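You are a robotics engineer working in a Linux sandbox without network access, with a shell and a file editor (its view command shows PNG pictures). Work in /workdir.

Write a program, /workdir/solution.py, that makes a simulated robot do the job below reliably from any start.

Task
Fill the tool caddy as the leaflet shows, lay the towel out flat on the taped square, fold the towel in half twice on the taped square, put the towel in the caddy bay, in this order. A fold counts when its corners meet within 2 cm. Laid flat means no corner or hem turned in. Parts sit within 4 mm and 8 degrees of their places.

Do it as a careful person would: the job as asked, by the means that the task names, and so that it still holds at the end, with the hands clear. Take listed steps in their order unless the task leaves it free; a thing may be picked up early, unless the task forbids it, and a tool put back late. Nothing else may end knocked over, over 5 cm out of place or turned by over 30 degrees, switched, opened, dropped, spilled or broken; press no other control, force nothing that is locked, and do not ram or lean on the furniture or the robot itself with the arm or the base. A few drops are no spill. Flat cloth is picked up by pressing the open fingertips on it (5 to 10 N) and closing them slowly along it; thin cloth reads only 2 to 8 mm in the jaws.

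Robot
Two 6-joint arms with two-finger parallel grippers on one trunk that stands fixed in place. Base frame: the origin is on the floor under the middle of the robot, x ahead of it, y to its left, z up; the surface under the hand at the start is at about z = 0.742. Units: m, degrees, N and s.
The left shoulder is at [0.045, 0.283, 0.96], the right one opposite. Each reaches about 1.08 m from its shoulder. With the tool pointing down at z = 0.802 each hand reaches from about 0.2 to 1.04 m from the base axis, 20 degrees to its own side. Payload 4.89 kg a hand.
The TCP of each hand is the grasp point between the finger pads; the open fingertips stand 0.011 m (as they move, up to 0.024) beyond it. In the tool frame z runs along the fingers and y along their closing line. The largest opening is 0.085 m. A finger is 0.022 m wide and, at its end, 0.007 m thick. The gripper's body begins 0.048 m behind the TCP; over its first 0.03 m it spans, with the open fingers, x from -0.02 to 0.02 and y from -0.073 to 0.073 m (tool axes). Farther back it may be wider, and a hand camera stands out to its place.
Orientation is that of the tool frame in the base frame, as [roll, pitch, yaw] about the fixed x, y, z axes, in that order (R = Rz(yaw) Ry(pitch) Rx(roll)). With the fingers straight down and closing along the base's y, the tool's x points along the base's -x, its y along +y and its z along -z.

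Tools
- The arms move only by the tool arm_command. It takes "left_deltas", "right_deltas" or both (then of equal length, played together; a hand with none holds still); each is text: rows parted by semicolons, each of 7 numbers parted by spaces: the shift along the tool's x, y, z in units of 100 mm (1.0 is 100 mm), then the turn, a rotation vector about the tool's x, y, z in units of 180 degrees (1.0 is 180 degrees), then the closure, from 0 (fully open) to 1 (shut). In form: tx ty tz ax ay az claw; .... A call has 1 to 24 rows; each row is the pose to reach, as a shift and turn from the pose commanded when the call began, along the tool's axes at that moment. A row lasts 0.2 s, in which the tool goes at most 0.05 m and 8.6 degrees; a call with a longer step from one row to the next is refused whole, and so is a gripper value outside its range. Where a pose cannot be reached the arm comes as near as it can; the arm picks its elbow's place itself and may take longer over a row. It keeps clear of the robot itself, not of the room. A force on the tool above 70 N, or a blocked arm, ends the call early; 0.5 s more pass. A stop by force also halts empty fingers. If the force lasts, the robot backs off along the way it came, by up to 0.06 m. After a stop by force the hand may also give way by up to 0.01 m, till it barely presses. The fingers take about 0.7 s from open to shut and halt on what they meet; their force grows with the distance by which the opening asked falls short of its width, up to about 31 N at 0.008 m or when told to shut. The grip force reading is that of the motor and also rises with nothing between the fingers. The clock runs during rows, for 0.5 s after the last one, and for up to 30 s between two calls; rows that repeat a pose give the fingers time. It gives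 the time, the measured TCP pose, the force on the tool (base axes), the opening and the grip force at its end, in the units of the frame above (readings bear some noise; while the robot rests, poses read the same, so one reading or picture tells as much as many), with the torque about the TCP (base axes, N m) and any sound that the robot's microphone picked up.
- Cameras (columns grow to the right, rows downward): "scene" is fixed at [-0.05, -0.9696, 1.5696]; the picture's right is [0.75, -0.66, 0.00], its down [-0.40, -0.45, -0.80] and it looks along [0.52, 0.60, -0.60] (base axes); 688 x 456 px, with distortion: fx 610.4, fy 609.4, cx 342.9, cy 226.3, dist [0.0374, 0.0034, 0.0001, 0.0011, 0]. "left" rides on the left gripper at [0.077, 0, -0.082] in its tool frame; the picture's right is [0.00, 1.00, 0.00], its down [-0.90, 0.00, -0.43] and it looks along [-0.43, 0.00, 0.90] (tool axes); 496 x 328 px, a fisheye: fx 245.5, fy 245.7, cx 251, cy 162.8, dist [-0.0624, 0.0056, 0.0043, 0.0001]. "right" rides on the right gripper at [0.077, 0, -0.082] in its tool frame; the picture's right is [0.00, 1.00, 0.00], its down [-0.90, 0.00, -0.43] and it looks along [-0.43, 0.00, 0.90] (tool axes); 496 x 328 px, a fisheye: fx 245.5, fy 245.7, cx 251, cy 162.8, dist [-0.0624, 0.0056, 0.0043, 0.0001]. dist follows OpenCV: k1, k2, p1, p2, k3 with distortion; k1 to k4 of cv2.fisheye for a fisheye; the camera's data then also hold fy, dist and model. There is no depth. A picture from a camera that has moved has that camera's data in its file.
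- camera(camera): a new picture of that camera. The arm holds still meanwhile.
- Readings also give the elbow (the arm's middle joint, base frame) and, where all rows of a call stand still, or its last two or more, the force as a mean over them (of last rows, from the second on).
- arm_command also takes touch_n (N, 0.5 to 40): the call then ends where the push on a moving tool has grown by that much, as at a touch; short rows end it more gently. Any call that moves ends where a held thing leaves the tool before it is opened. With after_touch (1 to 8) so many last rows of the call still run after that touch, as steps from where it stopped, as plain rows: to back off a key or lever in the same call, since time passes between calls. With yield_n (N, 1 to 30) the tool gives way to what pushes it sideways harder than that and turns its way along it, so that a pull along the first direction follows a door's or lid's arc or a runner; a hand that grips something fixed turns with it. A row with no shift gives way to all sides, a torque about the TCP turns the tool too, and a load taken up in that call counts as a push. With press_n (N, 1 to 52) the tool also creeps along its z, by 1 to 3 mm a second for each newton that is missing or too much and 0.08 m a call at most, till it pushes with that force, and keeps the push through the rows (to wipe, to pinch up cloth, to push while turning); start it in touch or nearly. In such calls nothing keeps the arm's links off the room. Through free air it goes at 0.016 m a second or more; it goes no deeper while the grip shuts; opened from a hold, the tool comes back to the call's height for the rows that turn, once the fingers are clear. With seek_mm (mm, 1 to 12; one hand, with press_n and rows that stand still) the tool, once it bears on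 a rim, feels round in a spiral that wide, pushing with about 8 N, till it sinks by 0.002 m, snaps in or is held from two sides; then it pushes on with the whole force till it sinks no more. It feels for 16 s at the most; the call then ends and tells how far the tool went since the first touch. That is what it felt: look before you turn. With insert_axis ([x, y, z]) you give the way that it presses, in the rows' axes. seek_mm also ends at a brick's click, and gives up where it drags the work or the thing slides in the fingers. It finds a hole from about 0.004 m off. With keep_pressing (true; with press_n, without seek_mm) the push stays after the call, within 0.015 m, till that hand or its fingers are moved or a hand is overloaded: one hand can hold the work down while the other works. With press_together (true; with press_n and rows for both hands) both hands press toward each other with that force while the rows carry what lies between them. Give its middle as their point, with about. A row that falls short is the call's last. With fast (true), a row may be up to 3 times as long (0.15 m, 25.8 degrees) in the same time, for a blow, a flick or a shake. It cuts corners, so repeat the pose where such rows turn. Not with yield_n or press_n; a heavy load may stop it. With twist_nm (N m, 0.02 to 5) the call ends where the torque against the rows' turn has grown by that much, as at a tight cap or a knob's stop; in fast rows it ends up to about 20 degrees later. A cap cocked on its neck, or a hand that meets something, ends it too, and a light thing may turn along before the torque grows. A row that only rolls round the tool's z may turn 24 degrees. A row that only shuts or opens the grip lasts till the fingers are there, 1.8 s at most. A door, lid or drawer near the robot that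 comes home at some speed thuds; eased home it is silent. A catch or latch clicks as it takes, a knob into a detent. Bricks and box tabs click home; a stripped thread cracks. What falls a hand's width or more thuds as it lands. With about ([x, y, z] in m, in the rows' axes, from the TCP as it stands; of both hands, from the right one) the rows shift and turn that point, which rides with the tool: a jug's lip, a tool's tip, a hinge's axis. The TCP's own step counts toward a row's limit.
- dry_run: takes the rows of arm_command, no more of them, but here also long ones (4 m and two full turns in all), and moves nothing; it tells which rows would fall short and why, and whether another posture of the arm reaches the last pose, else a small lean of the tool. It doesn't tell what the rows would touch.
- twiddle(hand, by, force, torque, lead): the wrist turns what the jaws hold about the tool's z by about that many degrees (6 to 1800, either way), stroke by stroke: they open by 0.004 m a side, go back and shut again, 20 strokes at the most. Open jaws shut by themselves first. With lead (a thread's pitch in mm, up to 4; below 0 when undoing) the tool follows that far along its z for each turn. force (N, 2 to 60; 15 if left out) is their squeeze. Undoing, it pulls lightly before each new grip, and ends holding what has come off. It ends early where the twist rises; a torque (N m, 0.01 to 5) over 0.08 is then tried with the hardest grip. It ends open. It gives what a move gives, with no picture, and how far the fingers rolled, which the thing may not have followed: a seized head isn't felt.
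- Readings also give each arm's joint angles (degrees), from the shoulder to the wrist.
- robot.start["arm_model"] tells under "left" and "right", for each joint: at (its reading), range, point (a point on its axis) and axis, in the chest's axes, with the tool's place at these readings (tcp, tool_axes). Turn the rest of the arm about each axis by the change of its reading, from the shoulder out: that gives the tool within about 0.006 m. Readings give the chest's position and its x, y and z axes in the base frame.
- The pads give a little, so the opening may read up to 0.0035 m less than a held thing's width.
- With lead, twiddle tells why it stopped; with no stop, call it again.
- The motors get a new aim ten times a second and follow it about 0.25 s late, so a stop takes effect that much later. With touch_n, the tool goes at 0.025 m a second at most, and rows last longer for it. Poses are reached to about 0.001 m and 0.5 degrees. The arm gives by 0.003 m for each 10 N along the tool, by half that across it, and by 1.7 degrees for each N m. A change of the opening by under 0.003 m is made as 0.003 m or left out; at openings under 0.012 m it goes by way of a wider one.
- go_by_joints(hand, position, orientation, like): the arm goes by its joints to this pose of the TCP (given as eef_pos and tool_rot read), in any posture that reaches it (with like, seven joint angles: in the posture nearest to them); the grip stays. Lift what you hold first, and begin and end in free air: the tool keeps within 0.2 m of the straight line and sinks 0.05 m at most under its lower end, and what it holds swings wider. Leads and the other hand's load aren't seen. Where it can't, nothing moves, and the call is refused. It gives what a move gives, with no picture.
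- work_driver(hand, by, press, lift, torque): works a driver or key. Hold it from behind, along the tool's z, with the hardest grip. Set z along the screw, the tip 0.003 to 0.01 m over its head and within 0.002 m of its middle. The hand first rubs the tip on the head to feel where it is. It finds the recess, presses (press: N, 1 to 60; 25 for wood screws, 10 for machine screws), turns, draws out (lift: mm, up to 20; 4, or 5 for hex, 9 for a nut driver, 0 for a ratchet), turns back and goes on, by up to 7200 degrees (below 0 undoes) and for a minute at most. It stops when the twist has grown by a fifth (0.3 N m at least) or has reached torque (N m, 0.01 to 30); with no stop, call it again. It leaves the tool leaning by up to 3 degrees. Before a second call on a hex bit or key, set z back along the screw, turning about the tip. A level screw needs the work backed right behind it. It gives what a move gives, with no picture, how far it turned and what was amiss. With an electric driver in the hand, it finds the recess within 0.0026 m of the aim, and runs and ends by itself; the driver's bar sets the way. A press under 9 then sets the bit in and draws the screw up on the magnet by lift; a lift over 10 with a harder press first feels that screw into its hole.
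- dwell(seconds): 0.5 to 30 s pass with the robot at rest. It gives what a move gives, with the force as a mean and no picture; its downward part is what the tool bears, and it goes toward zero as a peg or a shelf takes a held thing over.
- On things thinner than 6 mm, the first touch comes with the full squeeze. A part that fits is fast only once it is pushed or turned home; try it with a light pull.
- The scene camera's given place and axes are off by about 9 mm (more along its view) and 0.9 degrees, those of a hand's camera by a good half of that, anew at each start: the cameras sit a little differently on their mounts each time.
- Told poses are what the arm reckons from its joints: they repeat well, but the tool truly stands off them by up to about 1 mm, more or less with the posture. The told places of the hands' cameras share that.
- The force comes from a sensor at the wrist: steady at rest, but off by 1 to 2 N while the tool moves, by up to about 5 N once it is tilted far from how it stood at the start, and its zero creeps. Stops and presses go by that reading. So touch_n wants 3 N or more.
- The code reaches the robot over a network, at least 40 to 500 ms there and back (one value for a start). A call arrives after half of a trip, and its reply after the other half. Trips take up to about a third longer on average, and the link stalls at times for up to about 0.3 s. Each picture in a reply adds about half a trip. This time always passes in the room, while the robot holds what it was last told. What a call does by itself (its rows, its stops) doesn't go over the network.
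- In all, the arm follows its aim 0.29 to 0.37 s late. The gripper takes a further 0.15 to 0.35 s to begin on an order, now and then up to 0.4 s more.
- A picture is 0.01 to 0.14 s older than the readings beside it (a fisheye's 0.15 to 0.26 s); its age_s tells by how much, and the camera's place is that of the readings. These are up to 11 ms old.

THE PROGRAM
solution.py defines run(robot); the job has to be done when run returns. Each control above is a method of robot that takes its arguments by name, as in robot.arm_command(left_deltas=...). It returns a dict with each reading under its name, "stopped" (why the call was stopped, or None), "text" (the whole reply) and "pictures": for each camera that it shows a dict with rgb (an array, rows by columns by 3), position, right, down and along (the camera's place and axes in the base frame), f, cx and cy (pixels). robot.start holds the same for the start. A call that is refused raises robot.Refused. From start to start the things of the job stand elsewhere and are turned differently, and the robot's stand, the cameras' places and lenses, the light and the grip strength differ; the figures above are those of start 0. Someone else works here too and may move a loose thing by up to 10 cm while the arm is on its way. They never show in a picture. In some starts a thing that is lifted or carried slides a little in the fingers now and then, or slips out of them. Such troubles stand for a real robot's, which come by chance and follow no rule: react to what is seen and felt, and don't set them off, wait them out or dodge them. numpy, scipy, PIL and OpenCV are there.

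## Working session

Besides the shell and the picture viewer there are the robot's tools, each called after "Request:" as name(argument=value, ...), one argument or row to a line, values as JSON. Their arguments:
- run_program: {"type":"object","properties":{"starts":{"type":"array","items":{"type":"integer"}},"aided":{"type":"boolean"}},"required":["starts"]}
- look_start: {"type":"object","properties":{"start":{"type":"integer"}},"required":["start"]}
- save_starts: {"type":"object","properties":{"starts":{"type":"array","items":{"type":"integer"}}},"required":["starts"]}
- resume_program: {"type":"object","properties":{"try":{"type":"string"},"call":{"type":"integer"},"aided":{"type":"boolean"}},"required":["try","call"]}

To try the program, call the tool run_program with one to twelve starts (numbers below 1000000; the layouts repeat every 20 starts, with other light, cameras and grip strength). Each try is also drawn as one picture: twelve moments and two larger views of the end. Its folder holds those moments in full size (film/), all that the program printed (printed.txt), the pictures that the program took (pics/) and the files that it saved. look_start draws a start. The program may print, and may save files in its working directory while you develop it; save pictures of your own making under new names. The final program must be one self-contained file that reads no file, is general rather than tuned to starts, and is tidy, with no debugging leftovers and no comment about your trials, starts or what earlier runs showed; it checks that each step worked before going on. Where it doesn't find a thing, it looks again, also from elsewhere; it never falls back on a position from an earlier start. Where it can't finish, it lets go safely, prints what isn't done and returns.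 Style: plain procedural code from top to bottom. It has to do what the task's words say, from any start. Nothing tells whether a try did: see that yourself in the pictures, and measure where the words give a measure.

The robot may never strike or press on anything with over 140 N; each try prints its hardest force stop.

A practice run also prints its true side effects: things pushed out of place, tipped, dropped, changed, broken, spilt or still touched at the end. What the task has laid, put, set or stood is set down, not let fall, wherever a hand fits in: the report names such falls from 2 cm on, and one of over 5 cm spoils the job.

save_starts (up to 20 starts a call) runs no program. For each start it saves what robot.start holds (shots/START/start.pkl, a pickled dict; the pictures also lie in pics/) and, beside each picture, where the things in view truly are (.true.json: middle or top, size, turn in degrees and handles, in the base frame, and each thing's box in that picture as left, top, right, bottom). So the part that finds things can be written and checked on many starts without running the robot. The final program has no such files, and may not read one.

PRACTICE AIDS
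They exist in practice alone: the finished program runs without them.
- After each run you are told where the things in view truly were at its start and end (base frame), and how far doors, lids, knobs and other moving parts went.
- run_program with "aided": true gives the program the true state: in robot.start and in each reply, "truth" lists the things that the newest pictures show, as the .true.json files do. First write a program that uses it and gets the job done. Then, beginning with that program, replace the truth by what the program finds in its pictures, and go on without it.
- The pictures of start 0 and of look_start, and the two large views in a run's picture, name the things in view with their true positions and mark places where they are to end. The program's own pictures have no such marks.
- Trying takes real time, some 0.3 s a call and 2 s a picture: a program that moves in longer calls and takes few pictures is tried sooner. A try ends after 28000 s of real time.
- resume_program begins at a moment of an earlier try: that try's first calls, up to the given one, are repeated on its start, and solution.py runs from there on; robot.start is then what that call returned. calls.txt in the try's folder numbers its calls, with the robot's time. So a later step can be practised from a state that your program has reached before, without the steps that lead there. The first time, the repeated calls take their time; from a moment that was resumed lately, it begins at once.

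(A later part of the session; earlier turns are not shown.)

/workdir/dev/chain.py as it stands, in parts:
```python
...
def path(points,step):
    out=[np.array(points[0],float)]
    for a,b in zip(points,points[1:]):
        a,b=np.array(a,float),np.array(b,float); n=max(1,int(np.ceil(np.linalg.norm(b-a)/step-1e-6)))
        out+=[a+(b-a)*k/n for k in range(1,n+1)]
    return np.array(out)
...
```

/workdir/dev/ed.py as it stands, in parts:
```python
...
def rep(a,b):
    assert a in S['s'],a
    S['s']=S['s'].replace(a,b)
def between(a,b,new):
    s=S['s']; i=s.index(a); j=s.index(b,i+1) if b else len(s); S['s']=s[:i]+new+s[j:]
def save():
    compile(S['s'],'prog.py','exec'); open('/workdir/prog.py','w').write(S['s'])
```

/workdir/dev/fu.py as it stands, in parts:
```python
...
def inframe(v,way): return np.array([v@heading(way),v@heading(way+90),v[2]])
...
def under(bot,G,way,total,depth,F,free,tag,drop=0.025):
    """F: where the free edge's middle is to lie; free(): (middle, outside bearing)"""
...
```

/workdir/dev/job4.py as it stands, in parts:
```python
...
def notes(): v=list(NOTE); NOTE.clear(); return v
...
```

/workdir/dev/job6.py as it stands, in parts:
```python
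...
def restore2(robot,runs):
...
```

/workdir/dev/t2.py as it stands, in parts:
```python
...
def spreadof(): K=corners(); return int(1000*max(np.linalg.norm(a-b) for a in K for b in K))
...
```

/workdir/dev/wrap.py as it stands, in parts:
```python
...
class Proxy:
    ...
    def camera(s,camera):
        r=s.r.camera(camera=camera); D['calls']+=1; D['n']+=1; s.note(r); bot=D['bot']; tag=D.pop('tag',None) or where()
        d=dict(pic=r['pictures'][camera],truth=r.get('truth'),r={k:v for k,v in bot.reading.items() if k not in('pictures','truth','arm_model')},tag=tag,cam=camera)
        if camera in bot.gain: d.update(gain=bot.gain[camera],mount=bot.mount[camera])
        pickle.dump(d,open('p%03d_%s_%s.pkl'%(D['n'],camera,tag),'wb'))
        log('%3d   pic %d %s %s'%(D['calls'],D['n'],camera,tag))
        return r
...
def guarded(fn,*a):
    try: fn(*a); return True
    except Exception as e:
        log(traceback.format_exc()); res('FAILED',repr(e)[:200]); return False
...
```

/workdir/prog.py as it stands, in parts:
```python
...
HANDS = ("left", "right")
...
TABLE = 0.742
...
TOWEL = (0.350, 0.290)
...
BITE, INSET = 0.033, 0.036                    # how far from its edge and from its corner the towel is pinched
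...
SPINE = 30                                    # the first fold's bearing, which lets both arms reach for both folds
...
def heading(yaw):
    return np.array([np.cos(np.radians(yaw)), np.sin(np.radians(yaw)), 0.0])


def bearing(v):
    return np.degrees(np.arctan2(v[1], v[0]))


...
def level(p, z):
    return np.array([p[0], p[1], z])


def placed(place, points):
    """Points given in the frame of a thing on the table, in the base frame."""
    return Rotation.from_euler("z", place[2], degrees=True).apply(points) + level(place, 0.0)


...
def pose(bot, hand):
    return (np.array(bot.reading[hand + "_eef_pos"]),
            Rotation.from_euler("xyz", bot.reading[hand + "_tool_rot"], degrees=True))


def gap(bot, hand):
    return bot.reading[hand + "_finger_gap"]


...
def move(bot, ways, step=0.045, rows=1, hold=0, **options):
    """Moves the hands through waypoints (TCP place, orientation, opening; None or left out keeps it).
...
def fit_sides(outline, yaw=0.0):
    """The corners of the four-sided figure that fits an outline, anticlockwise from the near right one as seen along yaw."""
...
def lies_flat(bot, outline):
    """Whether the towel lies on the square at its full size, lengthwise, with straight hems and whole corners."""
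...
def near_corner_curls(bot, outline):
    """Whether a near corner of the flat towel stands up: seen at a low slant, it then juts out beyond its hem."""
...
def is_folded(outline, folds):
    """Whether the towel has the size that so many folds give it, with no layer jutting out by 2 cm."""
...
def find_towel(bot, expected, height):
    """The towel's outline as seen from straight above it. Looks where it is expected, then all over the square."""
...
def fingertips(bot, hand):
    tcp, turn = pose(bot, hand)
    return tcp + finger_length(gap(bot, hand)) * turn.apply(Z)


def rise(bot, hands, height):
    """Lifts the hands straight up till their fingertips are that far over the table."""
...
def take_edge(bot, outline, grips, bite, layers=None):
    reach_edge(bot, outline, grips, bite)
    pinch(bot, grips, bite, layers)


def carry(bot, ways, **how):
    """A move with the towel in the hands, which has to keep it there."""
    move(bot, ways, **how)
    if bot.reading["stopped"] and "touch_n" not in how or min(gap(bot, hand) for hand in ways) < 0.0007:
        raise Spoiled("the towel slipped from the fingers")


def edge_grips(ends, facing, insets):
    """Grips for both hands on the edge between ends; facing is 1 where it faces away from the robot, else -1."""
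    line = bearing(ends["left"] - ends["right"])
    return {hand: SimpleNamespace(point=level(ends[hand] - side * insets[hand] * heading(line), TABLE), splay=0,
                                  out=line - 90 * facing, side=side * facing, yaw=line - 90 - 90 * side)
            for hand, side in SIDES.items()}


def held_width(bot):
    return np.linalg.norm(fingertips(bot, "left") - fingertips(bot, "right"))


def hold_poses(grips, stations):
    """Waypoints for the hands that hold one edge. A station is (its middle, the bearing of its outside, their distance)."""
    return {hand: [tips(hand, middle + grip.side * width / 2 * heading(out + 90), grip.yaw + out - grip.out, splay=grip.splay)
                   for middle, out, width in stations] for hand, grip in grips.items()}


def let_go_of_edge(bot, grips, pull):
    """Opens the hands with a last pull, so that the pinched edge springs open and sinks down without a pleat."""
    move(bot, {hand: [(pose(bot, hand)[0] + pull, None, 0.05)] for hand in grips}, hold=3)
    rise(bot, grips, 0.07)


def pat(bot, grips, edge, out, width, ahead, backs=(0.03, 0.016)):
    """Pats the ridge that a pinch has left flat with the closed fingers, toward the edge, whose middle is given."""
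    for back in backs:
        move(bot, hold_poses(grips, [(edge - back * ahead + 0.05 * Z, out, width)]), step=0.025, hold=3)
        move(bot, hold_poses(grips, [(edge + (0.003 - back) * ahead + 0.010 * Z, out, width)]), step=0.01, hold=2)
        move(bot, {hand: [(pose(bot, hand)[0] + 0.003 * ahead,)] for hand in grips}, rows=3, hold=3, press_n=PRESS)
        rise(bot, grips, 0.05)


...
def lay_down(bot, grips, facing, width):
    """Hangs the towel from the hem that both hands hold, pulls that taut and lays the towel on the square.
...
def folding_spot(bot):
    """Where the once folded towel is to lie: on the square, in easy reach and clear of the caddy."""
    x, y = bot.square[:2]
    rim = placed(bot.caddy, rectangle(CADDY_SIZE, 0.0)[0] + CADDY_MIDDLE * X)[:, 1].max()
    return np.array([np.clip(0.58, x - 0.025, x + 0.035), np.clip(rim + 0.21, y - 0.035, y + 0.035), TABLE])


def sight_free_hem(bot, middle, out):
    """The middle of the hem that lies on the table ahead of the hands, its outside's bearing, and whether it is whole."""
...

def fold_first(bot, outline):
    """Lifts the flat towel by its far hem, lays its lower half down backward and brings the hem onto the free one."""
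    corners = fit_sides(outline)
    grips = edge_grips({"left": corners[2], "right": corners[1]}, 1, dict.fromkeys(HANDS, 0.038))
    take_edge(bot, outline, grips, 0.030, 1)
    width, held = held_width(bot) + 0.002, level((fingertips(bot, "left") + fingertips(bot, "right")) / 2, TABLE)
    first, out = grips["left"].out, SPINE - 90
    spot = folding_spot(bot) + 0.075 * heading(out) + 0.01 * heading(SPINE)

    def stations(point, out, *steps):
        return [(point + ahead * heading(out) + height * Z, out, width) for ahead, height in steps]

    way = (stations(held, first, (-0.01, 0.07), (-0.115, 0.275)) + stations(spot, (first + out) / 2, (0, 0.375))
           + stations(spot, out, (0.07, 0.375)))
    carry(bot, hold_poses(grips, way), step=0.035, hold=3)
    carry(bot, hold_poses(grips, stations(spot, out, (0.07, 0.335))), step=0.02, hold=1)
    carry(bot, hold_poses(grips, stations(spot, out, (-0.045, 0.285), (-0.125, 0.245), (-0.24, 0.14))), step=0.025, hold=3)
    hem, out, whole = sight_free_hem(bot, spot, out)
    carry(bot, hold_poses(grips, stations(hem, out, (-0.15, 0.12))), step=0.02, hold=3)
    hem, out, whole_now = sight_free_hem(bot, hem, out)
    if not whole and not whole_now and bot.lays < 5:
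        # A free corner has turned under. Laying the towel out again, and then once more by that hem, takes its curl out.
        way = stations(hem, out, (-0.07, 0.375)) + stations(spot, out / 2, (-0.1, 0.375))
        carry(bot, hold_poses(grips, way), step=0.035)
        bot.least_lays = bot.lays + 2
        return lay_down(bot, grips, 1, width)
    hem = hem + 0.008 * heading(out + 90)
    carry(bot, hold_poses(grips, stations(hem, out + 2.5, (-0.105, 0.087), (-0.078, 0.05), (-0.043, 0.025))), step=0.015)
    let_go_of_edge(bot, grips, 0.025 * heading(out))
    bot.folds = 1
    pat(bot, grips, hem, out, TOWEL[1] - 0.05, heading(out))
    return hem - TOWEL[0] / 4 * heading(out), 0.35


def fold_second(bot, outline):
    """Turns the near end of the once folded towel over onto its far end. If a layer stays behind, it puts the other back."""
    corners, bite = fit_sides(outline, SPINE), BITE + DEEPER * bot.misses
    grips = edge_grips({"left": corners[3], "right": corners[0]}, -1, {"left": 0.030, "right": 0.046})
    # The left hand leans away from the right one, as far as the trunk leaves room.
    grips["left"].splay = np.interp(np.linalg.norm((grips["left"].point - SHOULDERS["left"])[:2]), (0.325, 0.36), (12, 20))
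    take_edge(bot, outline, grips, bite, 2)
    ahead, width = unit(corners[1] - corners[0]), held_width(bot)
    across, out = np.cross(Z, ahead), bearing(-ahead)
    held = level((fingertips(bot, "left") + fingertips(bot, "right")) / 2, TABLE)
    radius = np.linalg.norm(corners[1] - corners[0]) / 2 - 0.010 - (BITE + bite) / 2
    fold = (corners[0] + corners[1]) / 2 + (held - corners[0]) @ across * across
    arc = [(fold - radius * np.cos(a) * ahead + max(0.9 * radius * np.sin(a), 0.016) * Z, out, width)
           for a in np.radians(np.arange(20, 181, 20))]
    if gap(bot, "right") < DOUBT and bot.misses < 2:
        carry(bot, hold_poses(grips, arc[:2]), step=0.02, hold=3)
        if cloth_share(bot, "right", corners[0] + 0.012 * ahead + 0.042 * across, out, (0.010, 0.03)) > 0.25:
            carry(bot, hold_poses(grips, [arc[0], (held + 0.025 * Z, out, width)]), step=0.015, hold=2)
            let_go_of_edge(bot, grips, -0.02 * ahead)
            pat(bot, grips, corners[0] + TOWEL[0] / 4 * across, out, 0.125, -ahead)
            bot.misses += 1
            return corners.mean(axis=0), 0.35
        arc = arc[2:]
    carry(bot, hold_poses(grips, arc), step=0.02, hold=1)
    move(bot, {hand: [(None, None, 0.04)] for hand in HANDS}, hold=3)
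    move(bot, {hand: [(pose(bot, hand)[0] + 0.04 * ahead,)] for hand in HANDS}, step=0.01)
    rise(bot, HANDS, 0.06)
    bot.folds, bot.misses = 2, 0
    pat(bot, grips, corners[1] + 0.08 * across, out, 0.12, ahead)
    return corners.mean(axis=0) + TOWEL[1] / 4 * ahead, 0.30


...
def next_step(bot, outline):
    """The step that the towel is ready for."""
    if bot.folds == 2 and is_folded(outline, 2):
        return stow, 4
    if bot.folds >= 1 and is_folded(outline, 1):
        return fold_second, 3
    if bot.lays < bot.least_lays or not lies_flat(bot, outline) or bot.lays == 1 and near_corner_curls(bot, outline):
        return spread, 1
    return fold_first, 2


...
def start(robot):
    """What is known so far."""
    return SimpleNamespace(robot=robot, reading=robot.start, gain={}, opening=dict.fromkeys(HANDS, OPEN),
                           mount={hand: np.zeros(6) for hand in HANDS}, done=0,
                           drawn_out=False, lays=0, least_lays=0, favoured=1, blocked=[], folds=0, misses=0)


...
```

```bash
cd /workdir; cat dev/job6.py | head -60; cat solution.py; sed -n 1,75p prog.py; grep -n "def near_corner_curls" -A22 prog.py; cat dev/job5.py
```

```text
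import sys; sys.path.insert(0,'/workdir/dev')
from job5 import *
def pinch2(bot,grips,bite,thick=0.0034,press=9,margin=0.016,keep=0.85,rate=0.0033,pics=False):
    opening=bite+margin; g=grips['left']; h='left'
    point=g.point-(bite-opening/2)*heading(g.out)
    roll=Rotation.from_rotvec(thick/(opening+0.007)*heading(g.out+90))
    way=[tips(h,point+z*Z,g.yaw,opening,True,g.splay) for z in (0.03,0.012,0.005,0.003)]
    move(bot,{h:[(p,roll*t,o) for p,t,o in way]},hold=3); idle=P.load(bot,h)
    move(bot,{h:[()]},rows=5,press_n=press)
    f,t=P.load(bot,h)-idle; NOTE.append('u%+.1f'%(t/(max(-f,4)*(opening+0.007)/2)))
    widths=np.linspace(opening,0.02,int((opening-0.02)/rate)+1); way=[]; tcp,turn=pose(bot,h)
    for reached,asked in zip([*widths,0.008],[*widths[1:],0.0,0.0]):
        roll=keep*turn.apply(Y)[2]*(1-(opening+0.007)/(max(reached,0.02)+0.007))
        way.append((tcp-(opening-reached)/2*heading(g.out),turn*Rotation.from_rotvec(roll*X),asked))
    if pics:
        while len(way)>5:
            move(bot,{h:way[:3]},hold=1,press_n=press); way=way[3:]; D['tag']='closing'; bot.robot.camera(camera='left')
            f,t=P.load(bot,h)-idle; NOTE.append('%d:%+.1f(%.0f)'%(1000*gap(bot,h),t/(max(-f,4)*(gap(bot,h)+0.007)/2),-f))
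    move(bot,{h:way},hold=3,press_n=press)
    bot.reading=bot.robot.dwell(seconds=1.0); NOTE.append('g%d'%(1e4*gap(bot,h)))
def resumed(robot,runs='052*'):
    bot=restore(robot,'twice',runs); bot.folds=2
    pic=look(bot,'left'); o=towel_outline(pic,((*pic.position[:2],0),(0.7,0.7)),TABLE+0.002,bot.caddy)
    D['way']=30; return bot,o
def lift_test(bot,outline,bite=0.056,inset=0.075,**kw):
    corners=fit_sides(outline,SPINE); first=bearing(corners[2]-corners[1])-90
    grips={"left":SimpleNamespace(point=corners[1]+inset*heading(first+90),out=first,yaw=first-90,side=0,splay=0)}
    P.hover(bot,grips,min(bite,0.069)); pinch2(bot,grips,bite,**kw)
    tip,back=fingertips(bot,'left'),-heading(first); hang=0.145-bite
    move(bot,hold_poses(grips,[(p,first,0) for p in (tip+0.04*Z+0.01*back,tip+0.07*Z+0.035*back)]),step=0.02,hold=3)
    D['tag']='lifted'; look(bot,'left'); NOTE.append('g%d z%s'%(1e4*gap(bot,'left'),mm(corners_z())))
    move(bot,hold_poses(grips,[(tip+hang*(Z+0.6*back)+d*Z,first,0) for d in (0,0.07)]),step=0.025,hold=3)
    D['tag']='hung'; look(bot,'left'); NOTE.append('g%d z%s'%(1e4*gap(bot,'left'),mm(corners_z()-fingertips(bot,'left')[2]+TABLE)))
def corners_z(): return corners()[[1,2,3,0],2]-TABLE
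def restore2(robot,runs):
    import re
    def near(f): return min(np.abs(np.array(eval(m))-robot.start['left_eef_pos']).max() for m in re.findall(r' l (\[[^\]]*\])',open(f).read()))
    f=min(glob.glob('/workdir/runs/%s/log.txt'%runs),key=near)
    dr=os.path.dirname(f); bot=begin(robot); bot.reading=robot.start
    for g in sorted(glob.glob(dr+'/p*.pkl')):
        d=pickle.load(open(g,'rb'))
        for t in d['truth']: D['truth'].setdefault(t['name'],t)
        if 'gain' in d: bot.mount[d['cam']]=d['mount']; bot.gain[d['cam']]=d['gain']
    t=truth('taped square'); bot.square=np.r_[(t.get('top') or t['centre'])[:2],0.0]; bot.caddy=tcaddy()
    for h in HANDS: bot.opening[h]=0.0 if gap(bot,h)<0.013 else min(OPEN,gap(bot,h))
    bot.source=dr.split('/')[-1]; return bot
def snap(bot,tag,way,origin):
    D['tag']=tag; bot.robot.camera(camera='left'); K=corners()
    s='%-6s c1%s '%(tag,mm(inframe(K[1]-origin,way)))+' '.join(mm(inframe(K[i]-level(K[1],origin[2]),way)) for i in (2,3,0))+' S%d'%spreadof(); res(s); print(s)
def release_test(bot,opening=0.05,pull=0.02,height=0.025,backs=(0.045,0.03,0.016),lateral=0.055,two=False):
    out=nearest(bot.caddy[2],0,90); ahead=heading(out); end=level(fingertips(bot,'left'),BAY_FLOOR)
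    grips={"left":SimpleNamespace(point=end,out=out,yaw=out-90,side=0,splay=0)}
    snap(bot,'held',out,end)
    if height!=0.025: move(bot,hold_poses(grips,[(end+height*Z+max(0.025-height,0)*ahead,out,0)]),step=0.01,hold=2)
    if two:
        move(bot,{'left':[(None,None,0.03)]},hold=3); move(bot,{'left':[(pose(bot,'left')[0]+pull*ahead,None,opening)]},step=0.008,hold=3)
    else: move(bot,{'left':[(pose(bot,'left')[0]+pull*ahead,None,opening)]},hold=3)
    snap(bot,'open',out,end); rise(bot,grips,0.07); snap(bot,'up',out,end)
    edge=end+(0.066+pull-0.01)*ahead-lateral*heading(out+90)
    pat(bot,grips,edge,out,0,ahead,backs); snap(bot,'pat',out,end)
import sys; sys.path.insert(0,'/workdir/dev')
from job6 import *
def go(robot):
    k=ticket('ai'); bot=restore2(robot,'071*'); v=[(0.026,0.033,False),(0.016,0.033,False),(0.026,0.033,True)][k%3]; print(bot.source,v)
    uncurl_test(bot,*v)
def run(robot): guarded(go,Proxy(robot))
"""Fills the tool caddy, lays the towel flat, folds it twice and puts it in the caddy's bay."""
from itertools import permutations
from types import SimpleNamespace

import cv2
import numpy as np
from scipy.ndimage import gaussian_filter1d, map_coordinates, minimum_filter1d
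from scipy.optimize import least_squares
from scipy.spatial.transform import Rotation

JOB = ("filling the caddy", "laying the towel flat", "the first fold", "the second fold", "putting the towel in the bay")

# Lengths are in metres and angles in degrees. The place of a thing on the table is (x, y, yaw).
X, Y, Z = np.eye(3)
HANDS = ("left", "right")
SIDES = {"left": 1, "right": -1}
SHOULDERS = {"left": np.array([0.06, 0.42, 0.96]), "right": np.array([0.06, -0.42, 0.96])}
TABLE = 0.742
OPEN = 0.085
CAMERA = np.array([0.077, 0.0, -0.082])      # in the tool frame
TABLE_COLOUR = np.array([0.51, 0.685, 0.60])  # where white is (1, 1, 1)

# The caddy's frame lies in the middle of its block; the bay is at -x and the holes run along y.
BLOCK_TOP = 0.770
BLOCK_SIZE = (0.074, 0.244)
CADDY_MIDDLE, CADDY_SIZE = -0.115, (0.310, 0.250)
BAY_MIDDLE, BAY_SIZE, BAY_FLOOR = -0.152, (0.228, 0.242), 0.746
# The tray's frame lies in its middle; the parts stand along x.
TRAY_SIZE, TRAY_RIM, TRAY_FLOOR = (0.300, 0.085), 0.7545, 0.746
BOWL_RADIUS = 0.0238                          # inside the rim of the mortar and of the sieve
CARRY_HEIGHT = 0.865                          # of a carried part's foot: over the tallest standing part
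SQUARE, TAPE = 0.458, 0.019                   # the taped square's outer side, and the tape's width

TOWEL = (0.350, 0.290)
CELL = 0.0015                                 # of the maps of the table on which the towel is traced
PRESS = 7                                     # of the fingertips on cloth, in N
BITE, INSET = 0.033, 0.036                    # how far from its edge and from its corner the towel is pinched
STACK_BITE = 0.062                            # deep enough for the lowest of four layers, too short for it to pleat
DEEPER = 0.005                                # what is added to a bite after it has missed a layer
DOUBT = 0.004
SPINE = 30                                    # the first fold's bearing, which lets both arms reach for both folds

# In the leaflet's order. stand: x on the tray; hole, bore, floor: y, radius and bottom of its hole;
# grip: the TCP's height over its foot; width: what the jaws read; turn: the hand's yaw on the tray;
# colour: of a tall part's shaft (the two bowls have none).
PARTS = [SimpleNamespace(**dict(zip("name colour height stand hole bore floor grip width turn".split(), row))) for row in (
    ("mortar", None, 0.030, -0.113, 0.0894, 0.0247, 0.760, 0.036, 0.058, 0),
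    ("sieve", None, 0.028, -0.040, 0.0218, 0.0228, 0.762, 0.037, 0.050, 0),
    ("pestle", "white", 0.074, 0.018, -0.0304, 0.0108, 0.748, 0.064, 0.014, 0),
    ("brush", "red", 0.102, 0.069, -0.0693, 0.0067, 0.748, 0.064, 0.012, 0),
    ("spatula", "yellow", 0.112, 0.120, -0.1053, 0.0045, 0.748, 0.069, 0.008, 90))]


class Unfinished(Exception):
    """A step could not be done."""


class Blocked(Unfinished):
    """An arm did not get to where it was sent."""


class Spoiled(Exception):
    """The towel is not as the step needs it, and has to be looked at afresh."""


# ---------------------------------------------------------------- geometry

def unit(v):
    return np.asarray(v, float) / np.linalg.norm(v)


def heading(yaw):
    return np.array([np.cos(np.radians(yaw)), np.sin(np.radians(yaw)), 0.0])


863:def near_corner_curls(bot, outline):
864-    """Whether a near corner of the flat towel stands up: seen at a low slant, it then juts out beyond its hem."""
865-    corners, turn = fit_sides(outline), Rotation.from_euler("y", 20, degrees=True) * down(-90)
866-    middle = corners.mean(axis=0)
867-    hop(bot, "left", middle + (0.10, 0.08, 0.13) - turn.apply(CAMERA), turn, 0.02)
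868-    slant = towel_outline(look(bot, "left"), ((*middle[:2], 0), (0.6, 0.6)), TABLE + 0.002, bot.caddy)
869-    for corner, other in () if slant is None else permutations(corners[[0, 3]]):
870-        own = relative((*corner[:2], nearest(bearing(other - corner) + 90, 0, 180)), slant)
871-        inward, aside = own[own[:, 0] < 0.03, 0], abs(own[own[:, 0] < 0.03, 1])
872-        tip, hem = inward[aside < 0.04], inward[abs(aside - 0.08) < 0.03]
873-        if len(tip) and len(hem) and np.median(hem) - tip.min() > 0.007:
874-            return True
875-    return False
876-
877-
878-def is_folded(outline, folds):
879-    """Whether the towel has the size that so many folds give it, with no layer jutting out by 2 cm."""
880-    if not is_oblong(outline):
881-        return False
882-    shape = measure(outline, SPINE)
883-    excess = np.r_[shape.along - TOWEL[1] / folds, shape.across - TOWEL[0] / 2] - 0.007
884-    return abs(excess).max() < 0.02 and shape.dent < 0.018
885-
import sys; sys.path.insert(0,'/workdir/dev')
from job4 import *
def harness(robot,fill=False):
    shutil.copy('/workdir/prog.py','prog_used.py')
    st=P.start
    def start(r): D['bot']=b=st(r); return b
    P.start=start
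    P.print=lambda *a:res('PRINT',*a)
    op=P.pinch
    def spyp(bot,G,b,*a):
        try: op(bot,G,b,*a)
        finally: NOTE.append('g'+mm(np.array([gap(bot,h) for h in G])*10))
    P.pinch=spyp
    lay_spies()
    ll=P.cloth_share
    def spyl(bot,h,*a):
        D['tag']='lifted' if h=='left' else 'arc'; v=ll(bot,h,*a); NOTE.append('share%.2f z%s'%(v,mm(np.sort(corners()[:,2]-TABLE)[0 if h=='left' else 2:][:1]))); return v
    P.cloth_share=spyl
    sc=P.sight_corner
    def spyc(*a):
        v=sc(*a)
        if v is None: NOTE.append('miss'+a[1][0])
        return v
    P.sight_corner=spyc
    fc=P.fill_caddy
    def fill_(bot):
        if fill: fc(bot); parts(bot)
        else: hop(bot,'left',np.array([0.45,0.45,1.05]),down(0)); calibrate_right(bot); hop(bot,'right',np.array([0.40,-0.40,1.05]),down(45))
    P.fill_caddy=fill_
    vt=P.view_towel
    def spyv(bot,*a): D['tag']=['look','once','twice'][bot.folds]; return vt(bot,*a)
    P.view_towel=spyv
    ns=P.next_step
    def spyn(bot,o):
        step,k=ns(bot,o); name='->'+step.__name__
        if bot.folds==2: stack('TWICE',D.get('way',30),name)
        elif bot.folds==1:
            K=corners(); q=fit_sides(o,30); u=heading(bearing(K[1]-K[0])-90)
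            once('ONCE','len',mm([(K[1]-q[2])@u,(K[0]-q[3])@u]),'at',mm((q.mean(0)-bot.square)[:2]),name)
        elif bot.lays: res('lay',state().split(' ',4)[4],'a%.3f'%(P.area(o)/np.prod(TOWEL)),*notes(),name)
        elif bot.drawn_out: NOTE.append('drawn')
        if k==2:
            D.pop('order',0); K=corners(); q=fit_sides(o); D['order']=[int(np.linalg.norm(K-c,axis=1).argmin()) for c in q[[0,3,2,1]]]
        return step,k
    P.next_step=spyn
    lb=P.lies_in_bay
    def spyb(bot):
        D['tag']='bay'; v=lb(bot)
        stack('BAY',nearest(bot.caddy[2],0,90),v,'centre',mm(relative(bot.caddy,np.array(truth('towel')['centre']))[:2]-[BAY_MIDDLE,0]),'t%d'%bot.reading['clock']); return v
    P.lies_in_bay=spyb
    nc=P.near_corner_curls
    def spyk(bot,o):
        D['tag']='slant'; v=nc(bot,o); NOTE.append('curl%d'%v); return v
    P.near_corner_curls=spyk
    if D.get('pats'):
        pt=P.pat
        def spyt(bot,G,e,out,w,a,backs=(0.03,0.016)):
            if sys._getframe(1).f_code.co_name!='put_down_stack': return pt(bot,G,e,out,w,a,backs)
            for b in backs:
                peek(bot,'prepat'); stack('pre%d'%(1000*b),out); pt(bot,G,e,out,w,a,(b,))
        P.pat=spyt
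    guarded(P.run,Proxy(robot))
```

```bash
cd /workdir/dev; cat ed.py; grep -n "def uncurl_test" -A16 job6.py; grep -n "def once" -A10 job*.py | head -30; grep -n "def stack" -A10 job*.py | head -30; cat res.sh
```

```text
"""tiny editing helpers: from ed import *; rep(a,b); between(a,b,new); save()"""
S={'s':open('/workdir/prog.py').read()}
def rep(a,b):
    assert a in S['s'],a
    S['s']=S['s'].replace(a,b)
def between(a,b,new):
    s=S['s']; i=s.index(a); j=s.index(b,i+1) if b else len(s); S['s']=s[:i]+new+s[j:]
def save():
    compile(S['s'],'prog.py','exec'); open('/workdir/prog.py','w').write(S['s'])
110:def uncurl_test(bot,inset,bite,side=False,n=2):
111-    mid=np.array(truth('towel')['centre']); D['tag']='look'; o=find_towel(bot,placed(bot.square,[0.022,0.03,TABLE]),0.48); bot.lays=1
112-    for _ in range(n):
113-        q=fit_sides(o); G={'left':edge_grips({"left":q[3],"right":q[0]},-1,dict.fromkeys(HANDS,inset))['left']}
114-        if side:
115-            a=bearing(q[2]-q[3]); G={'left':SimpleNamespace(point=q[3]+inset*heading(a),out=a+90,yaw=a,side=1,splay=0)}
116-        P.take_edge(bot,o,G,bite,1); g=gap(bot,'left'); D['tag']='jaw'; look(bot,'left'); z1=corners()[1][2]-TABLE
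117-        move(bot,{'left':[(pose(bot,'left')[0]+0.02*Z,)]},step=0.01,hold=1)
118-        let_go_of_edge(bot,G,0.025*heading(G['left'].out))
119-        D['tag']='look'; o=find_towel(bot,q.mean(0),0.48); m=measure(o,0); K=corners()
120-        print('g%d zheld %d'%(1e4*g,1000*z1),'z',mm(K[:,2]-TABLE),'c1',mm((K[1]-q[3])[:2]),'blunt %.1f dent %.1f a%.3f'%(1000*m.blunt,1000*m.dent,P.area(o)/np.prod(TOWEL)),P.lies_flat(bot,o))
121-        if K[1][2]-TABLE<0.005: break
122-    return o
job4.py:8:def once(tag,*more):
job4.py-9-    K=corners(); way=bearing(K[1]-K[0])-90; D['way']=way+90
job4.py-10-    res('  %-5s'%tag,mm(inframe(K[2]-K[1],way)),mm(inframe(K[3]-K[0],way)),'top',int(1000*(truth('towel')['top_z']-TABLE)),*more,*notes())
job4.py-11-def spies(pre=True):
job4.py-12-    op=P.pinch
job4.py-13-    def spyp(bot,G,b,*a): op(bot,G,b,*a); NOTE.append('g'+mm(np.array([gap(bot,h) for h in G])*10))
job4.py-14-    P.pinch=spyp
job4.py-15-    lf=P.lies_flat
job4.py-16-    def spyl(bot,o):
job4.py-17-        v=lf(bot,o)
job4.py-18-        if truth('towel')['lies_open']>0.45: res('lay',v,state().split(' ',4)[4],*notes())
job2.py:22:def stack(tag,way,*more):
job2.py-23-    K=corners(); res('  %-5s'%tag,*[mm(inframe(K[i]-level(K[1],TABLE),way)) for i in (2,3,0)],'S',spreadof(),*more,*notes())
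job2.py-24-def prepare(bot):
job2.py-25-    hop(bot,'left',np.array([0.45,0.45,1.05]),down(0)); calibrate_right(bot)
job2.py-26-    hop(bot,'right',np.array([0.40,-0.40,1.05]),down(45)); calibrate_left(bot)
job2.py-27-def first(bot,o):
job2.py-28-    fold_first(bot,o); c=folding_spot(bot)
job2.py-29-    o=seen(bot,'once',c,0.35); K=corners(); res('  ONCE',mm(inframe(K[2]-K[1],-60)),mm(inframe(K[3]-K[0],-60)),'slid',mm((K-D['K'])[[1,0]]@heading(-60)),'at',mm(inframe((K[0]+K[1])/2-c,-60)[:2]-[0.0875,0]),*notes())
job2.py-30-    return o if max(np.linalg.norm(K[1]-K[2]),np.linalg.norm(K[0]-K[3]))<0.03 else None
job2.py-31-def second(bot,o):
job2.py-32-    fold_second(bot,o); o=seen(bot,'twice',folding_spot(bot)+0.07*heading(30),0.3); stack('TWICE',30,'slid',mm((corners()-D['K'])[1]@heading(30)))
--
job3.py:27:def stack(tag,way,*more):
job3.py-28-    K=corners(); xy=int(1000*max(np.linalg.norm((a-b)[:2]) for a in K for b in K))
job3.py-29-    res('  %-5s'%tag,*[mm(inframe(K[i]-level(K[1],TABLE),way)) for i in (2,3,0)],'S%d/%d'%(xy,spreadof()),*more,*notes())
job3.py-30-def second(bot,o):
job3.py-31-    fold_second(bot,o); o=seen(bot,'twice',folding_spot(bot)+0.07*heading(30),0.3)
job3.py-32-    stack('TWICE',D['way'],'slid',mm(inframe((D['K']-D['K1'])[1],D['way'])[:2]),mm(inframe((corners()-D['K'])[1],D['way'])[:2]))
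job3.py-33-    return o if spreadof()<45 else None
job3.py-34-def third(bot,o):
job3.py-35-    stow(bot,o); park_right(bot); bay=placed(bot.caddy,[BAY_MIDDLE,0,TABLE]); D['tag']='bay'; look_from(bot,'left',bay+0.3*Z,0,-12,OPEN)
job3.py-36-    stack('BAY',nearest(bot.caddy[2],0,90),'centre',mm(relative(bot.caddy,np.array(truth('towel')['centre']))[:2]-[BAY_MIDDLE,0]))
job3.py-37-def whole(bot,*steps):
--
job4.py:5:def stack(tag,way,*more):
job4.py-6-    K=corners(); xy=int(1000*max(np.linalg.norm((a-b)[:2]) for a in K for b in K))
job4.py-7-    res('  %-5s'%tag,*[mm(inframe(K[i]-level(K[1],TABLE),way)) for i in (2,3,0)],'S%d/%d'%(xy,spreadof()),*more,*notes())
job4.py-8-def once(tag,*more):
job4.py-9-    K=corners(); way=bearing(K[1]-K[0])-90; D['way']=way+90
job4.py-10-    res('  %-5s'%tag,mm(inframe(K[2]-K[1],way)),mm(inframe(K[3]-K[0],way)),'top',int(1000*(truth('towel')['top_z']-TABLE)),*more,*notes())
for f in $(ls runs/$1_start*/res.txt); do echo "$(head -1 $f | cut -d' ' -f1) $f"; done | sort -n | while read k f; do echo "[$(echo $f | sed 's/.*start//;s/\/.*//')] $(cat $f)"; done
```

```bash
cd /workdir; cp prog.py dev/prog_071.py; cd dev; cat > e1.py <<'EOF'
from ed import *
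between('def fold_first(bot, outline):','def fold_second(', '''def fold_first(bot, outline):
    """Lifts the flat towel by a hem, lays its lower half down backward and brings the hem onto the free one.

    Taking the far hem turns the lower half over, and a corner that curls up would tuck under.
    Such a towel is taken by its near hem, so that the upper half is turned over instead.
    """
    corners, facing = fit_sides(outline), -1 if bot.tucked or near_corner_curls(bot, outline) else 1
    ends = dict(zip(HANDS, corners[[2, 1] if facing > 0 else [3, 0]]))
    grips, about = edge_grips(ends, facing, dict.fromkeys(HANDS, 0.038)), 90 - 90 * facing
    take_edge(bot, outline, grips, 0.030, 1)
    width, held = held_width(bot) + 0.002, level((fingertips(bot, "left") + fingertips(bot, "right")) / 2, TABLE)
    first, out = grips["left"].out - about, SPINE - 90
    spot = folding_spot(bot) + 0.075 * heading(out) + 0.01 * heading(SPINE)

    def stations(point, out, *steps):
        return [(point + ahead * heading(out) + height * Z, out + about, width) for ahead, height in steps]

    way = (stations(held, first, (-0.01 * facing, 0.07), (-0.115 * facing, 0.275))
           + stations(spot, (first + out) / 2, (0, 0.375)) + stations(spot, out, (0.07, 0.375)))
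    carry(bot, hold_poses(grips, way), step=0.035, hold=3)
    carry(bot, hold_poses(grips, stations(spot, out, (0.07, 0.335))), step=0.02, hold=1)
    carry(bot, hold_poses(grips, stations(spot, out, (-0.045, 0.285), (-0.125, 0.245), (-0.24, 0.14))), step=0.025, hold=3)
    hem, out, whole = sight_free_hem(bot, spot, out)
    carry(bot, hold_poses(grips, stations(hem, out, (-0.15, 0.12))), step=0.02, hold=3)
    hem, out, whole_now = sight_free_hem(bot, hem, out)
    if facing > 0 and not whole and not whole_now:
        way = stations(hem, out, (-0.07, 0.375)) + stations(spot, out / 2, (-0.1, 0.375))
        carry(bot, hold_poses(grips, way), step=0.035)
        bot.tucked = True
        return lay_down(bot, grips, 1, width)
    hem = hem + ASIDE * heading(out + 90)
    last = (-0.043, 0.025) if facing > 0 else LAST
    carry(bot, hold_poses(grips, stations(hem, out + 2.5, (-0.105, 0.087), (-0.078, 0.05), last)), step=0.015)
    if facing > 0:
        let_go_of_edge(bot, grips, 0.025 * heading(out))
    else:
        stroke_edge_over(bot, heading(out))
    bot.folds = 1
    pat(bot, grips, hem, out + about, TOWEL[1] - 0.05, heading(out))
    return hem - TOWEL[0] / 4 * heading(out), 0.35


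''')
rep('''    move(bot, {hand: [(None, None, 0.04)] for hand in HANDS}, hold=3)
    move(bot, {hand: [(pose(bot, hand)[0] + 0.04 * ahead,)] for hand in HANDS}, step=0.01)
    rise(bot, HANDS, 0.06)
''','''    stroke_edge_over(bot, ahead)
''')
rep('''def pat(bot''','''def stroke_edge_over(bot, ahead):
    """Opens the hands on an edge that they have turned over, and strokes it down with the trailing fingers."""
    move(bot, {hand: [(None, None, 0.04)] for hand in HANDS}, hold=3)
    move(bot, {hand: [(pose(bot, hand)[0] + 0.04 * ahead,)] for hand in HANDS}, step=0.01)
    rise(bot, HANDS, 0.06)


def pat(bot''')
rep('''    if bot.lays < bot.least_lays or not lies_flat(bot, outline) or bot.lays == 1 and near_corner_curls(bot, outline):
        return spread, 1
    return fold_first, 2
''','''    return (fold_first, 2) if lies_flat(bot, outline) else (spread, 1)
''')
rep('least_lays=0','tucked=False')
rep('DOUBT = 0.004\n','DOUBT = 0.004\nASIDE, LAST, SHORT = 0.004, (-0.040, 0.016), 0.013\n')
rep('/ 2 - 0.010 - (BITE + bite) / 2','/ 2 - SHORT - (BITE + bite) / 2')
save()
EOF
python3 e1.py; cat >> job6.py <<'EOF'
def near_fold_test(bot,more=True):
    D['tag']='look'; o=find_towel(bot,placed(bot.square,[0.022,0.03,TABLE]),0.48); bot.lays=1; bot.tucked=True
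    op=P.pinch
    def spyp(bot,G,b,*a):
        try: op(bot,G,b,*a)
        finally: NOTE.append('g'+mm(np.array([gap(bot,h) for h in G])*10))
    P.pinch=spyp
    K=corners(); q=fit_sides(o); print('z',mm(K[:,2]-TABLE))
    so=P.stroke_edge_over
    def spys(bot,a):
        for t in ('held','stroked'):
            if t=='stroked': so(bot,a)
            D['tag']=t; bot.robot.camera(camera='left'); bot.robot.camera(camera='right'); K=corners(); w=bearing(a)
            print(t,mm(inframe(K[1]-K[2],w)),mm(inframe(K[0]-K[3],w)),'z',mm(K[:,2]-TABLE),*notes())
    P.stroke_edge_over=spys
    view=P.fold_first(bot,o); P.stroke_edge_over=so
    D['tag']='once'; o=find_towel(bot,*view); K=corners(); print('ONCE',mm(inframe(K[1]-K[2],-60)),mm(inframe(K[0]-K[3],-60)),'z',mm(K[:,2]-TABLE),P.is_folded(o,1))
    if more and P.is_folded(o,1):
        view=P.fold_second(bot,o); D['tag']='twice'; o=find_towel(bot,*view); K=corners(); i=np.argsort(K[:,2])
        print('TWICE',i,*[mm(inframe(k-level(K[i[0]],TABLE),30)) for k in K[i[1:]]],'S',spreadof(),P.is_folded(o,2),*notes())
EOF
cat > ../solution.py <<'EOF'
import sys; sys.path.insert(0,'/workdir/dev')
from job6 import *
def go(robot):
    bot=restore2(robot,'071*'); print(bot.source)
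    near_fold_test(bot)
def run(robot): guarded(go,Proxy(robot))
EOF
```

```text
(no output)
```

Request:
resume_program(
  try="071_start502",
  call=61,
  aided=true,
)

```text
start 502: the program ran to its end; ended at 120 s after 11 calls; force stops 0; side effects: gk towel is still touched; picture: runs/075_start502/film.png
truly, at the start (base frame, m): tool caddy middle [0.447, -0.068, 0.756], turned -161.0 degrees; agate mortar middle [0.327, -0.325, 0.761], turned -90.0 degrees; brass sieve middle [0.4, -0.325, 0.76], turned -90.0 degrees; agate pestle middle [0.458, -0.325, 0.783], turned -90.0 degrees; powder brush middle [0.509, -0.325, 0.797], turned -90.0 degrees; micro spatula middle [0.56, -0.325, 0.802], turned -90.0 degrees; towel middle [0.4, 0.183, 0.759], its own corners [[0.331, 0.112, 0.743], [0.33, 0.197, 0.762], [0.423, 0.341, 0.743], [0.489, 0.111, 0.764]], 33% lying open; taped square top [0.5, 0.26, 0.742], turned -90.0 degrees; caddy bay top [0.435, -0.034, 0.746], turned -161.0 degrees; grinding kit leaflet middle [0.755, -0.2, 0.875], turned -98.0 degrees; white drying tray middle [0.44, -0.325, 0.754], turned -90.0 degrees
truly, at the end (base frame, m): tool caddy middle [0.447, -0.068, 0.756], turned -161.0 degrees; agate pestle middle [0.458, -0.325, 0.783], turned -90.0 degrees; powder brush middle [0.509, -0.325, 0.797], turned -90.0 degrees; micro spatula middle [0.56, -0.325, 0.802], turned -90.0 degrees; towel middle [0.514, 0.279, 0.753], its own corners [[0.326, 0.15, 0.743], [0.382, 0.4, 0.843], [0.691, 0.422, 0.743], [0.68, 0.127, 0.752]], 92% lying open; taped square top [0.5, 0.26, 0.742], turned -90.0 degrees; caddy bay top [0.435, -0.034, 0.746], turned -161.0 degrees
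071_start502
z [2,13,1,10]
```

```bash
cd /workdir; ls runs/075*/; cat runs/075*/printed.txt
```

```text
calls.txt
film
film.png
log.txt
p001_left_look.pkl
p002_left_find_towel.pkl
p003_left_still_there.pkl
p004_left_still_there.pkl
p005_right_still_there.pkl
p006_right_still_there.pkl
pics
printed.txt
prog_used.py
res.txt
solution.py
071_start502
z [2,13,1,10]
```

```bash
cd /workdir; cat runs/075*/res.txt; cut -c1-220 runs/075*/log.txt; grep -n "def guarded" -A12 dev/*.py | head -30
```

```text
FAILED Spoiled('the towel slipped from the fingers')
  1  104.3    7 find_towel         l [0.5371,0.2895,1.126] F[-0.4,1.4,-0.5] gap 0.0853 g0  
  2  104.3    7 find_towel         l [0.5371,0.2895,1.126] F[-0.4,1.4,-0.5] gap 0.0853 g0  
  3   pic 1 left look
  4   pic 2 left find_towel
  5  105.5   10 hover              l [0.5372,0.2894,1.1257] F[-0.6,1.3,-0.5] gap 0.0853 g0 | r [0.3995,-0.3177,1.021] F[-0.1,-0.3,-0.4] gap 0.0853 g0  
  6  105.5   10 hover              l [0.5372,0.2894,1.1257] F[-0.6,1.3,-0.5] gap 0.0853 g0 | r [0.3995,-0.3177,1.021] F[-0.1,-0.3,-0.4] gap 0.0853 g0  
  7  109.7   17 hover              l [0.3432,0.3795,0.8143] F[-0.8,-0.4,-0.3] gap 0.0463 g0 | r [0.3406,0.1598,0.8131] F[-0.1,0.0,0.3] gap 0.0463 g0  
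  8  109.7   17 hover              l [0.3432,0.3795,0.8143] F[-0.8,-0.4,-0.3] gap 0.0463 g0 | r [0.3406,0.1598,0.8131] F[-0.1,0.0,0.3] gap 0.0463 g0  
  9   pic 3 left still_there
 10   pic 4 left still_there
 11   pic 5 right still_there
 12   pic 6 right still_there
 13  112.1   26 touch_down         l [0.3435,0.3798,0.767] F[-0.3,-0.3,0.2] gap 0.0463 g0 | r [0.3397,0.1598,0.7671] F[-0.4,0.3,0.2] gap 0.0463 g0  
 14  112.1   26 touch_down         l [0.3435,0.3798,0.767] F[-0.3,-0.3,0.2] gap 0.0463 g0 | r [0.3397,0.1598,0.7671] F[-0.4,0.3,0.2] gap 0.0463 g0  
 15  113.8   33 pinch              l [0.3437,0.3801,0.764] F[-1.3,-0.3,6.5] T[0.04,0.0,-0.02] R[178.7,0.1,89.3] gap 0.0473 g1 | r [0.3401,0.1602,0.7644] F[-1.5,-1.6,7.1] T[-0.05,-0.11,0.02] R[-178.8,0.2,-91.0] gap 0.0473
 16  113.8   33 pinch              l [0.3437,0.3801,0.764] F[-1.3,-0.3,6.5] T[0.04,0.0,-0.02] R[178.7,0.1,89.3] gap 0.0473 g1 | r [0.3401,0.1602,0.7644] F[-1.5,-1.6,7.1] T[-0.05,-0.11,0.02] R[-178.8,0.2,-91.0] gap 0.0473
 17  117.5   50 pinch              l [0.363,0.3788,0.7671] F[-6.4,-5.3,35.8] T[0.1,0.14,-0.02] R[177.2,0.1,89.1] gap 0.0023 g6 | r [0.3591,0.1608,0.7677] F[0.1,2.5,4.6] T[0.03,-0.15,0.0] R[-177.7,0.2,-91.0] gap 0.0013 g0
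 18  117.5   50 pinch              l [0.363,0.3788,0.7671] F[-6.4,-5.3,35.8] T[0.1,0.14,-0.02] R[177.2,0.1,89.1] gap 0.0023 g6 | r [0.3591,0.1608,0.7677] F[0.1,2.5,4.6] T[0.03,-0.15,0.0] R[-177.7,0.2,-91.0] gap 0.0013 g0
 21  120.3   67 carry              l [0.3813,0.3798,0.8492] F[-0.7,-0.2,-0.8] gap 0.0023 g6 | r [0.3775,0.1586,0.8475] F[-0.2,-0.5,-0.4] gap 0.0008 g0  ['stopped in row 3 (right hand): the held thing left the tool; the c
 22  120.3   67 carry              l [0.3813,0.3798,0.8492] F[-0.7,-0.2,-0.8] gap 0.0023 g6 | r [0.3775,0.1586,0.8475] F[-0.2,-0.5,-0.4] gap 0.0008 g0  ['stopped in row 3 (right hand): the held thing left the tool; the c
Traceback (most recent call last):
  File "/workdir/dev/wrap.py", line 57, in guarded
    try: fn(*a); return True
         ~~^^^^
  File "solution.py", line 5, in go
    near_fold_test(bot)
    ~~~~~~~~~~~~~~^^^^^
  File "/workdir/dev/job6.py", line 138, in near_fold_test
    view=P.fold_first(bot,o); P.stroke_edge_over=so
  File "/workdir/prog.py", line 1235, in fold_first
    carry(bot, hold_poses(grips, way), step=0.035, hold=3)
    ~~~~~^^^^^^^^^^^^^^^^^^^^^^^^^^^^^^^^^^^^^^^^^^^^^^^^^
  File "/workdir/prog.py", line 1085, in carry
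    raise Spoiled("the towel slipped from the fingers")
prog.Spoiled: the towel slipped from the fingers

## FAILED Spoiled('the towel slipped from the fingers')
dev/wrap.py:56:def guarded(fn,*a):
dev/wrap.py-57-    try: fn(*a); return True
dev/wrap.py-58-    except Exception as e:
dev/wrap.py-59-        log(traceback.format_exc()); res('FAILED',repr(e)[:200]); return False
dev/wrap.py-60-def ticket(tag):
dev/wrap.py-61-    for k in range(100):
dev/wrap.py-62-        try: os.close(os.open(f'/tmp/ticket_{tag}_{k}',os.O_CREAT|os.O_EXCL)); return k
dev/wrap.py-63-        except FileExistsError: pass
```

View /workdir/runs/075_start502/film.png

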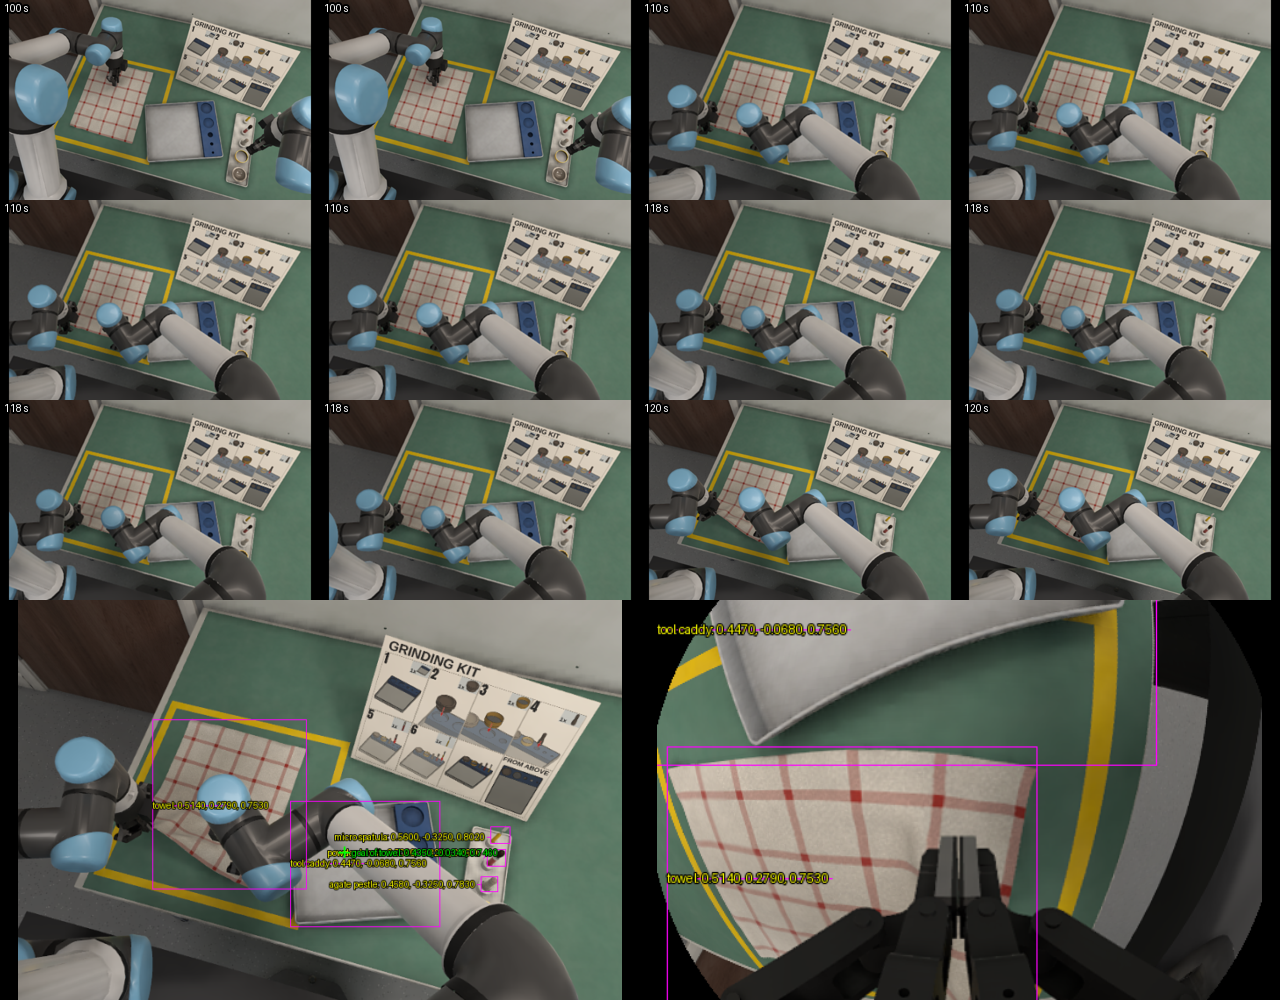

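```bash
cd /workdir/dev; cat > e1.py <<'EOF'
from ed import *
rep('''    take_edge(bot, outline, grips, 0.030, 1)
''','''    take_edge(bot, outline, grips, *((0.030, 1) if facing > 0 else (BITE, None)))
''')
rep('(-0.040, 0.016), 0.013','(-0.043, 0.016), 0.013')
save()
EOF
python3 e1.py; sed -i 's/guarded(go,Proxy(robot))/guarded(go,robot)/' ../solution.py
```

```text
(no output)
```

Request:
resume_program(
  try="071_start502",
  call=61,
  aided=true,
)

```text
start 502: the program ran to its end; ended at 216 s after 63 calls; force stops 0; side effects: none; picture: runs/076_start502/film.png
truly, at the start (base frame, m): tool caddy middle [0.447, -0.068, 0.756], turned -161.0 degrees; agate mortar middle [0.327, -0.325, 0.761], turned -90.0 degrees; brass sieve middle [0.4, -0.325, 0.76], turned -90.0 degrees; agate pestle middle [0.458, -0.325, 0.783], turned -90.0 degrees; powder brush middle [0.509, -0.325, 0.797], turned -90.0 degrees; micro spatula middle [0.56, -0.325, 0.802], turned -90.0 degrees; towel middle [0.4, 0.183, 0.759], its own corners [[0.331, 0.112, 0.743], [0.33, 0.197, 0.762], [0.423, 0.341, 0.743], [0.489, 0.111, 0.764]], 33% lying open; taped square top [0.5, 0.26, 0.742], turned -90.0 degrees; caddy bay top [0.435, -0.034, 0.746], turned -161.0 degrees; grinding kit leaflet middle [0.755, -0.2, 0.875], turned -98.0 degrees; white drying tray middle [0.44, -0.325, 0.754], turned -90.0 degrees
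truly, at the end (base frame, m): tool caddy middle [0.447, -0.068, 0.756], turned -161.0 degrees; agate mortar middle [0.327, -0.325, 0.761], turned -90.0 degrees; brass sieve middle [0.4, -0.325, 0.76], turned -90.0 degrees; agate pestle middle [0.458, -0.325, 0.783], turned -90.0 degrees; powder brush middle [0.509, -0.325, 0.797], turned -90.0 degrees; micro spatula middle [0.56, -0.325, 0.802], turned -90.0 degrees; towel middle [0.615, 0.341, 0.747], its own corners [[0.716, 0.306, 0.749], [0.712, 0.317, 0.745], [0.724, 0.303, 0.743], [0.714, 0.287, 0.751]], 27% lying open; taped square top [0.5, 0.26, 0.742], turned -90.0 degrees; caddy bay top [0.435, -0.034, 0.746], turned -161.0 degrees; white drying tray middle [0.44, -0.325, 0.754], turned -90.0 degrees; grinding kit leaflet middle [0.755, -0.2, 0.875], turned -98.0 degrees
071_start502
z [2,13,1,10]
held [-51,-19,41] [-40,4,7] z [15,42,1,8] g[29,29]
stroked [-18,-7,4] [-13,4,11] z [18,5,1,7]
ONCE [-19,-3,2] [-5,5,7] z [12,3,1,5] True
TWICE [2 1 0 3] [-3,18,3] [-5,7,7] [-17,-9,9] S 30 True g[44,65]
```

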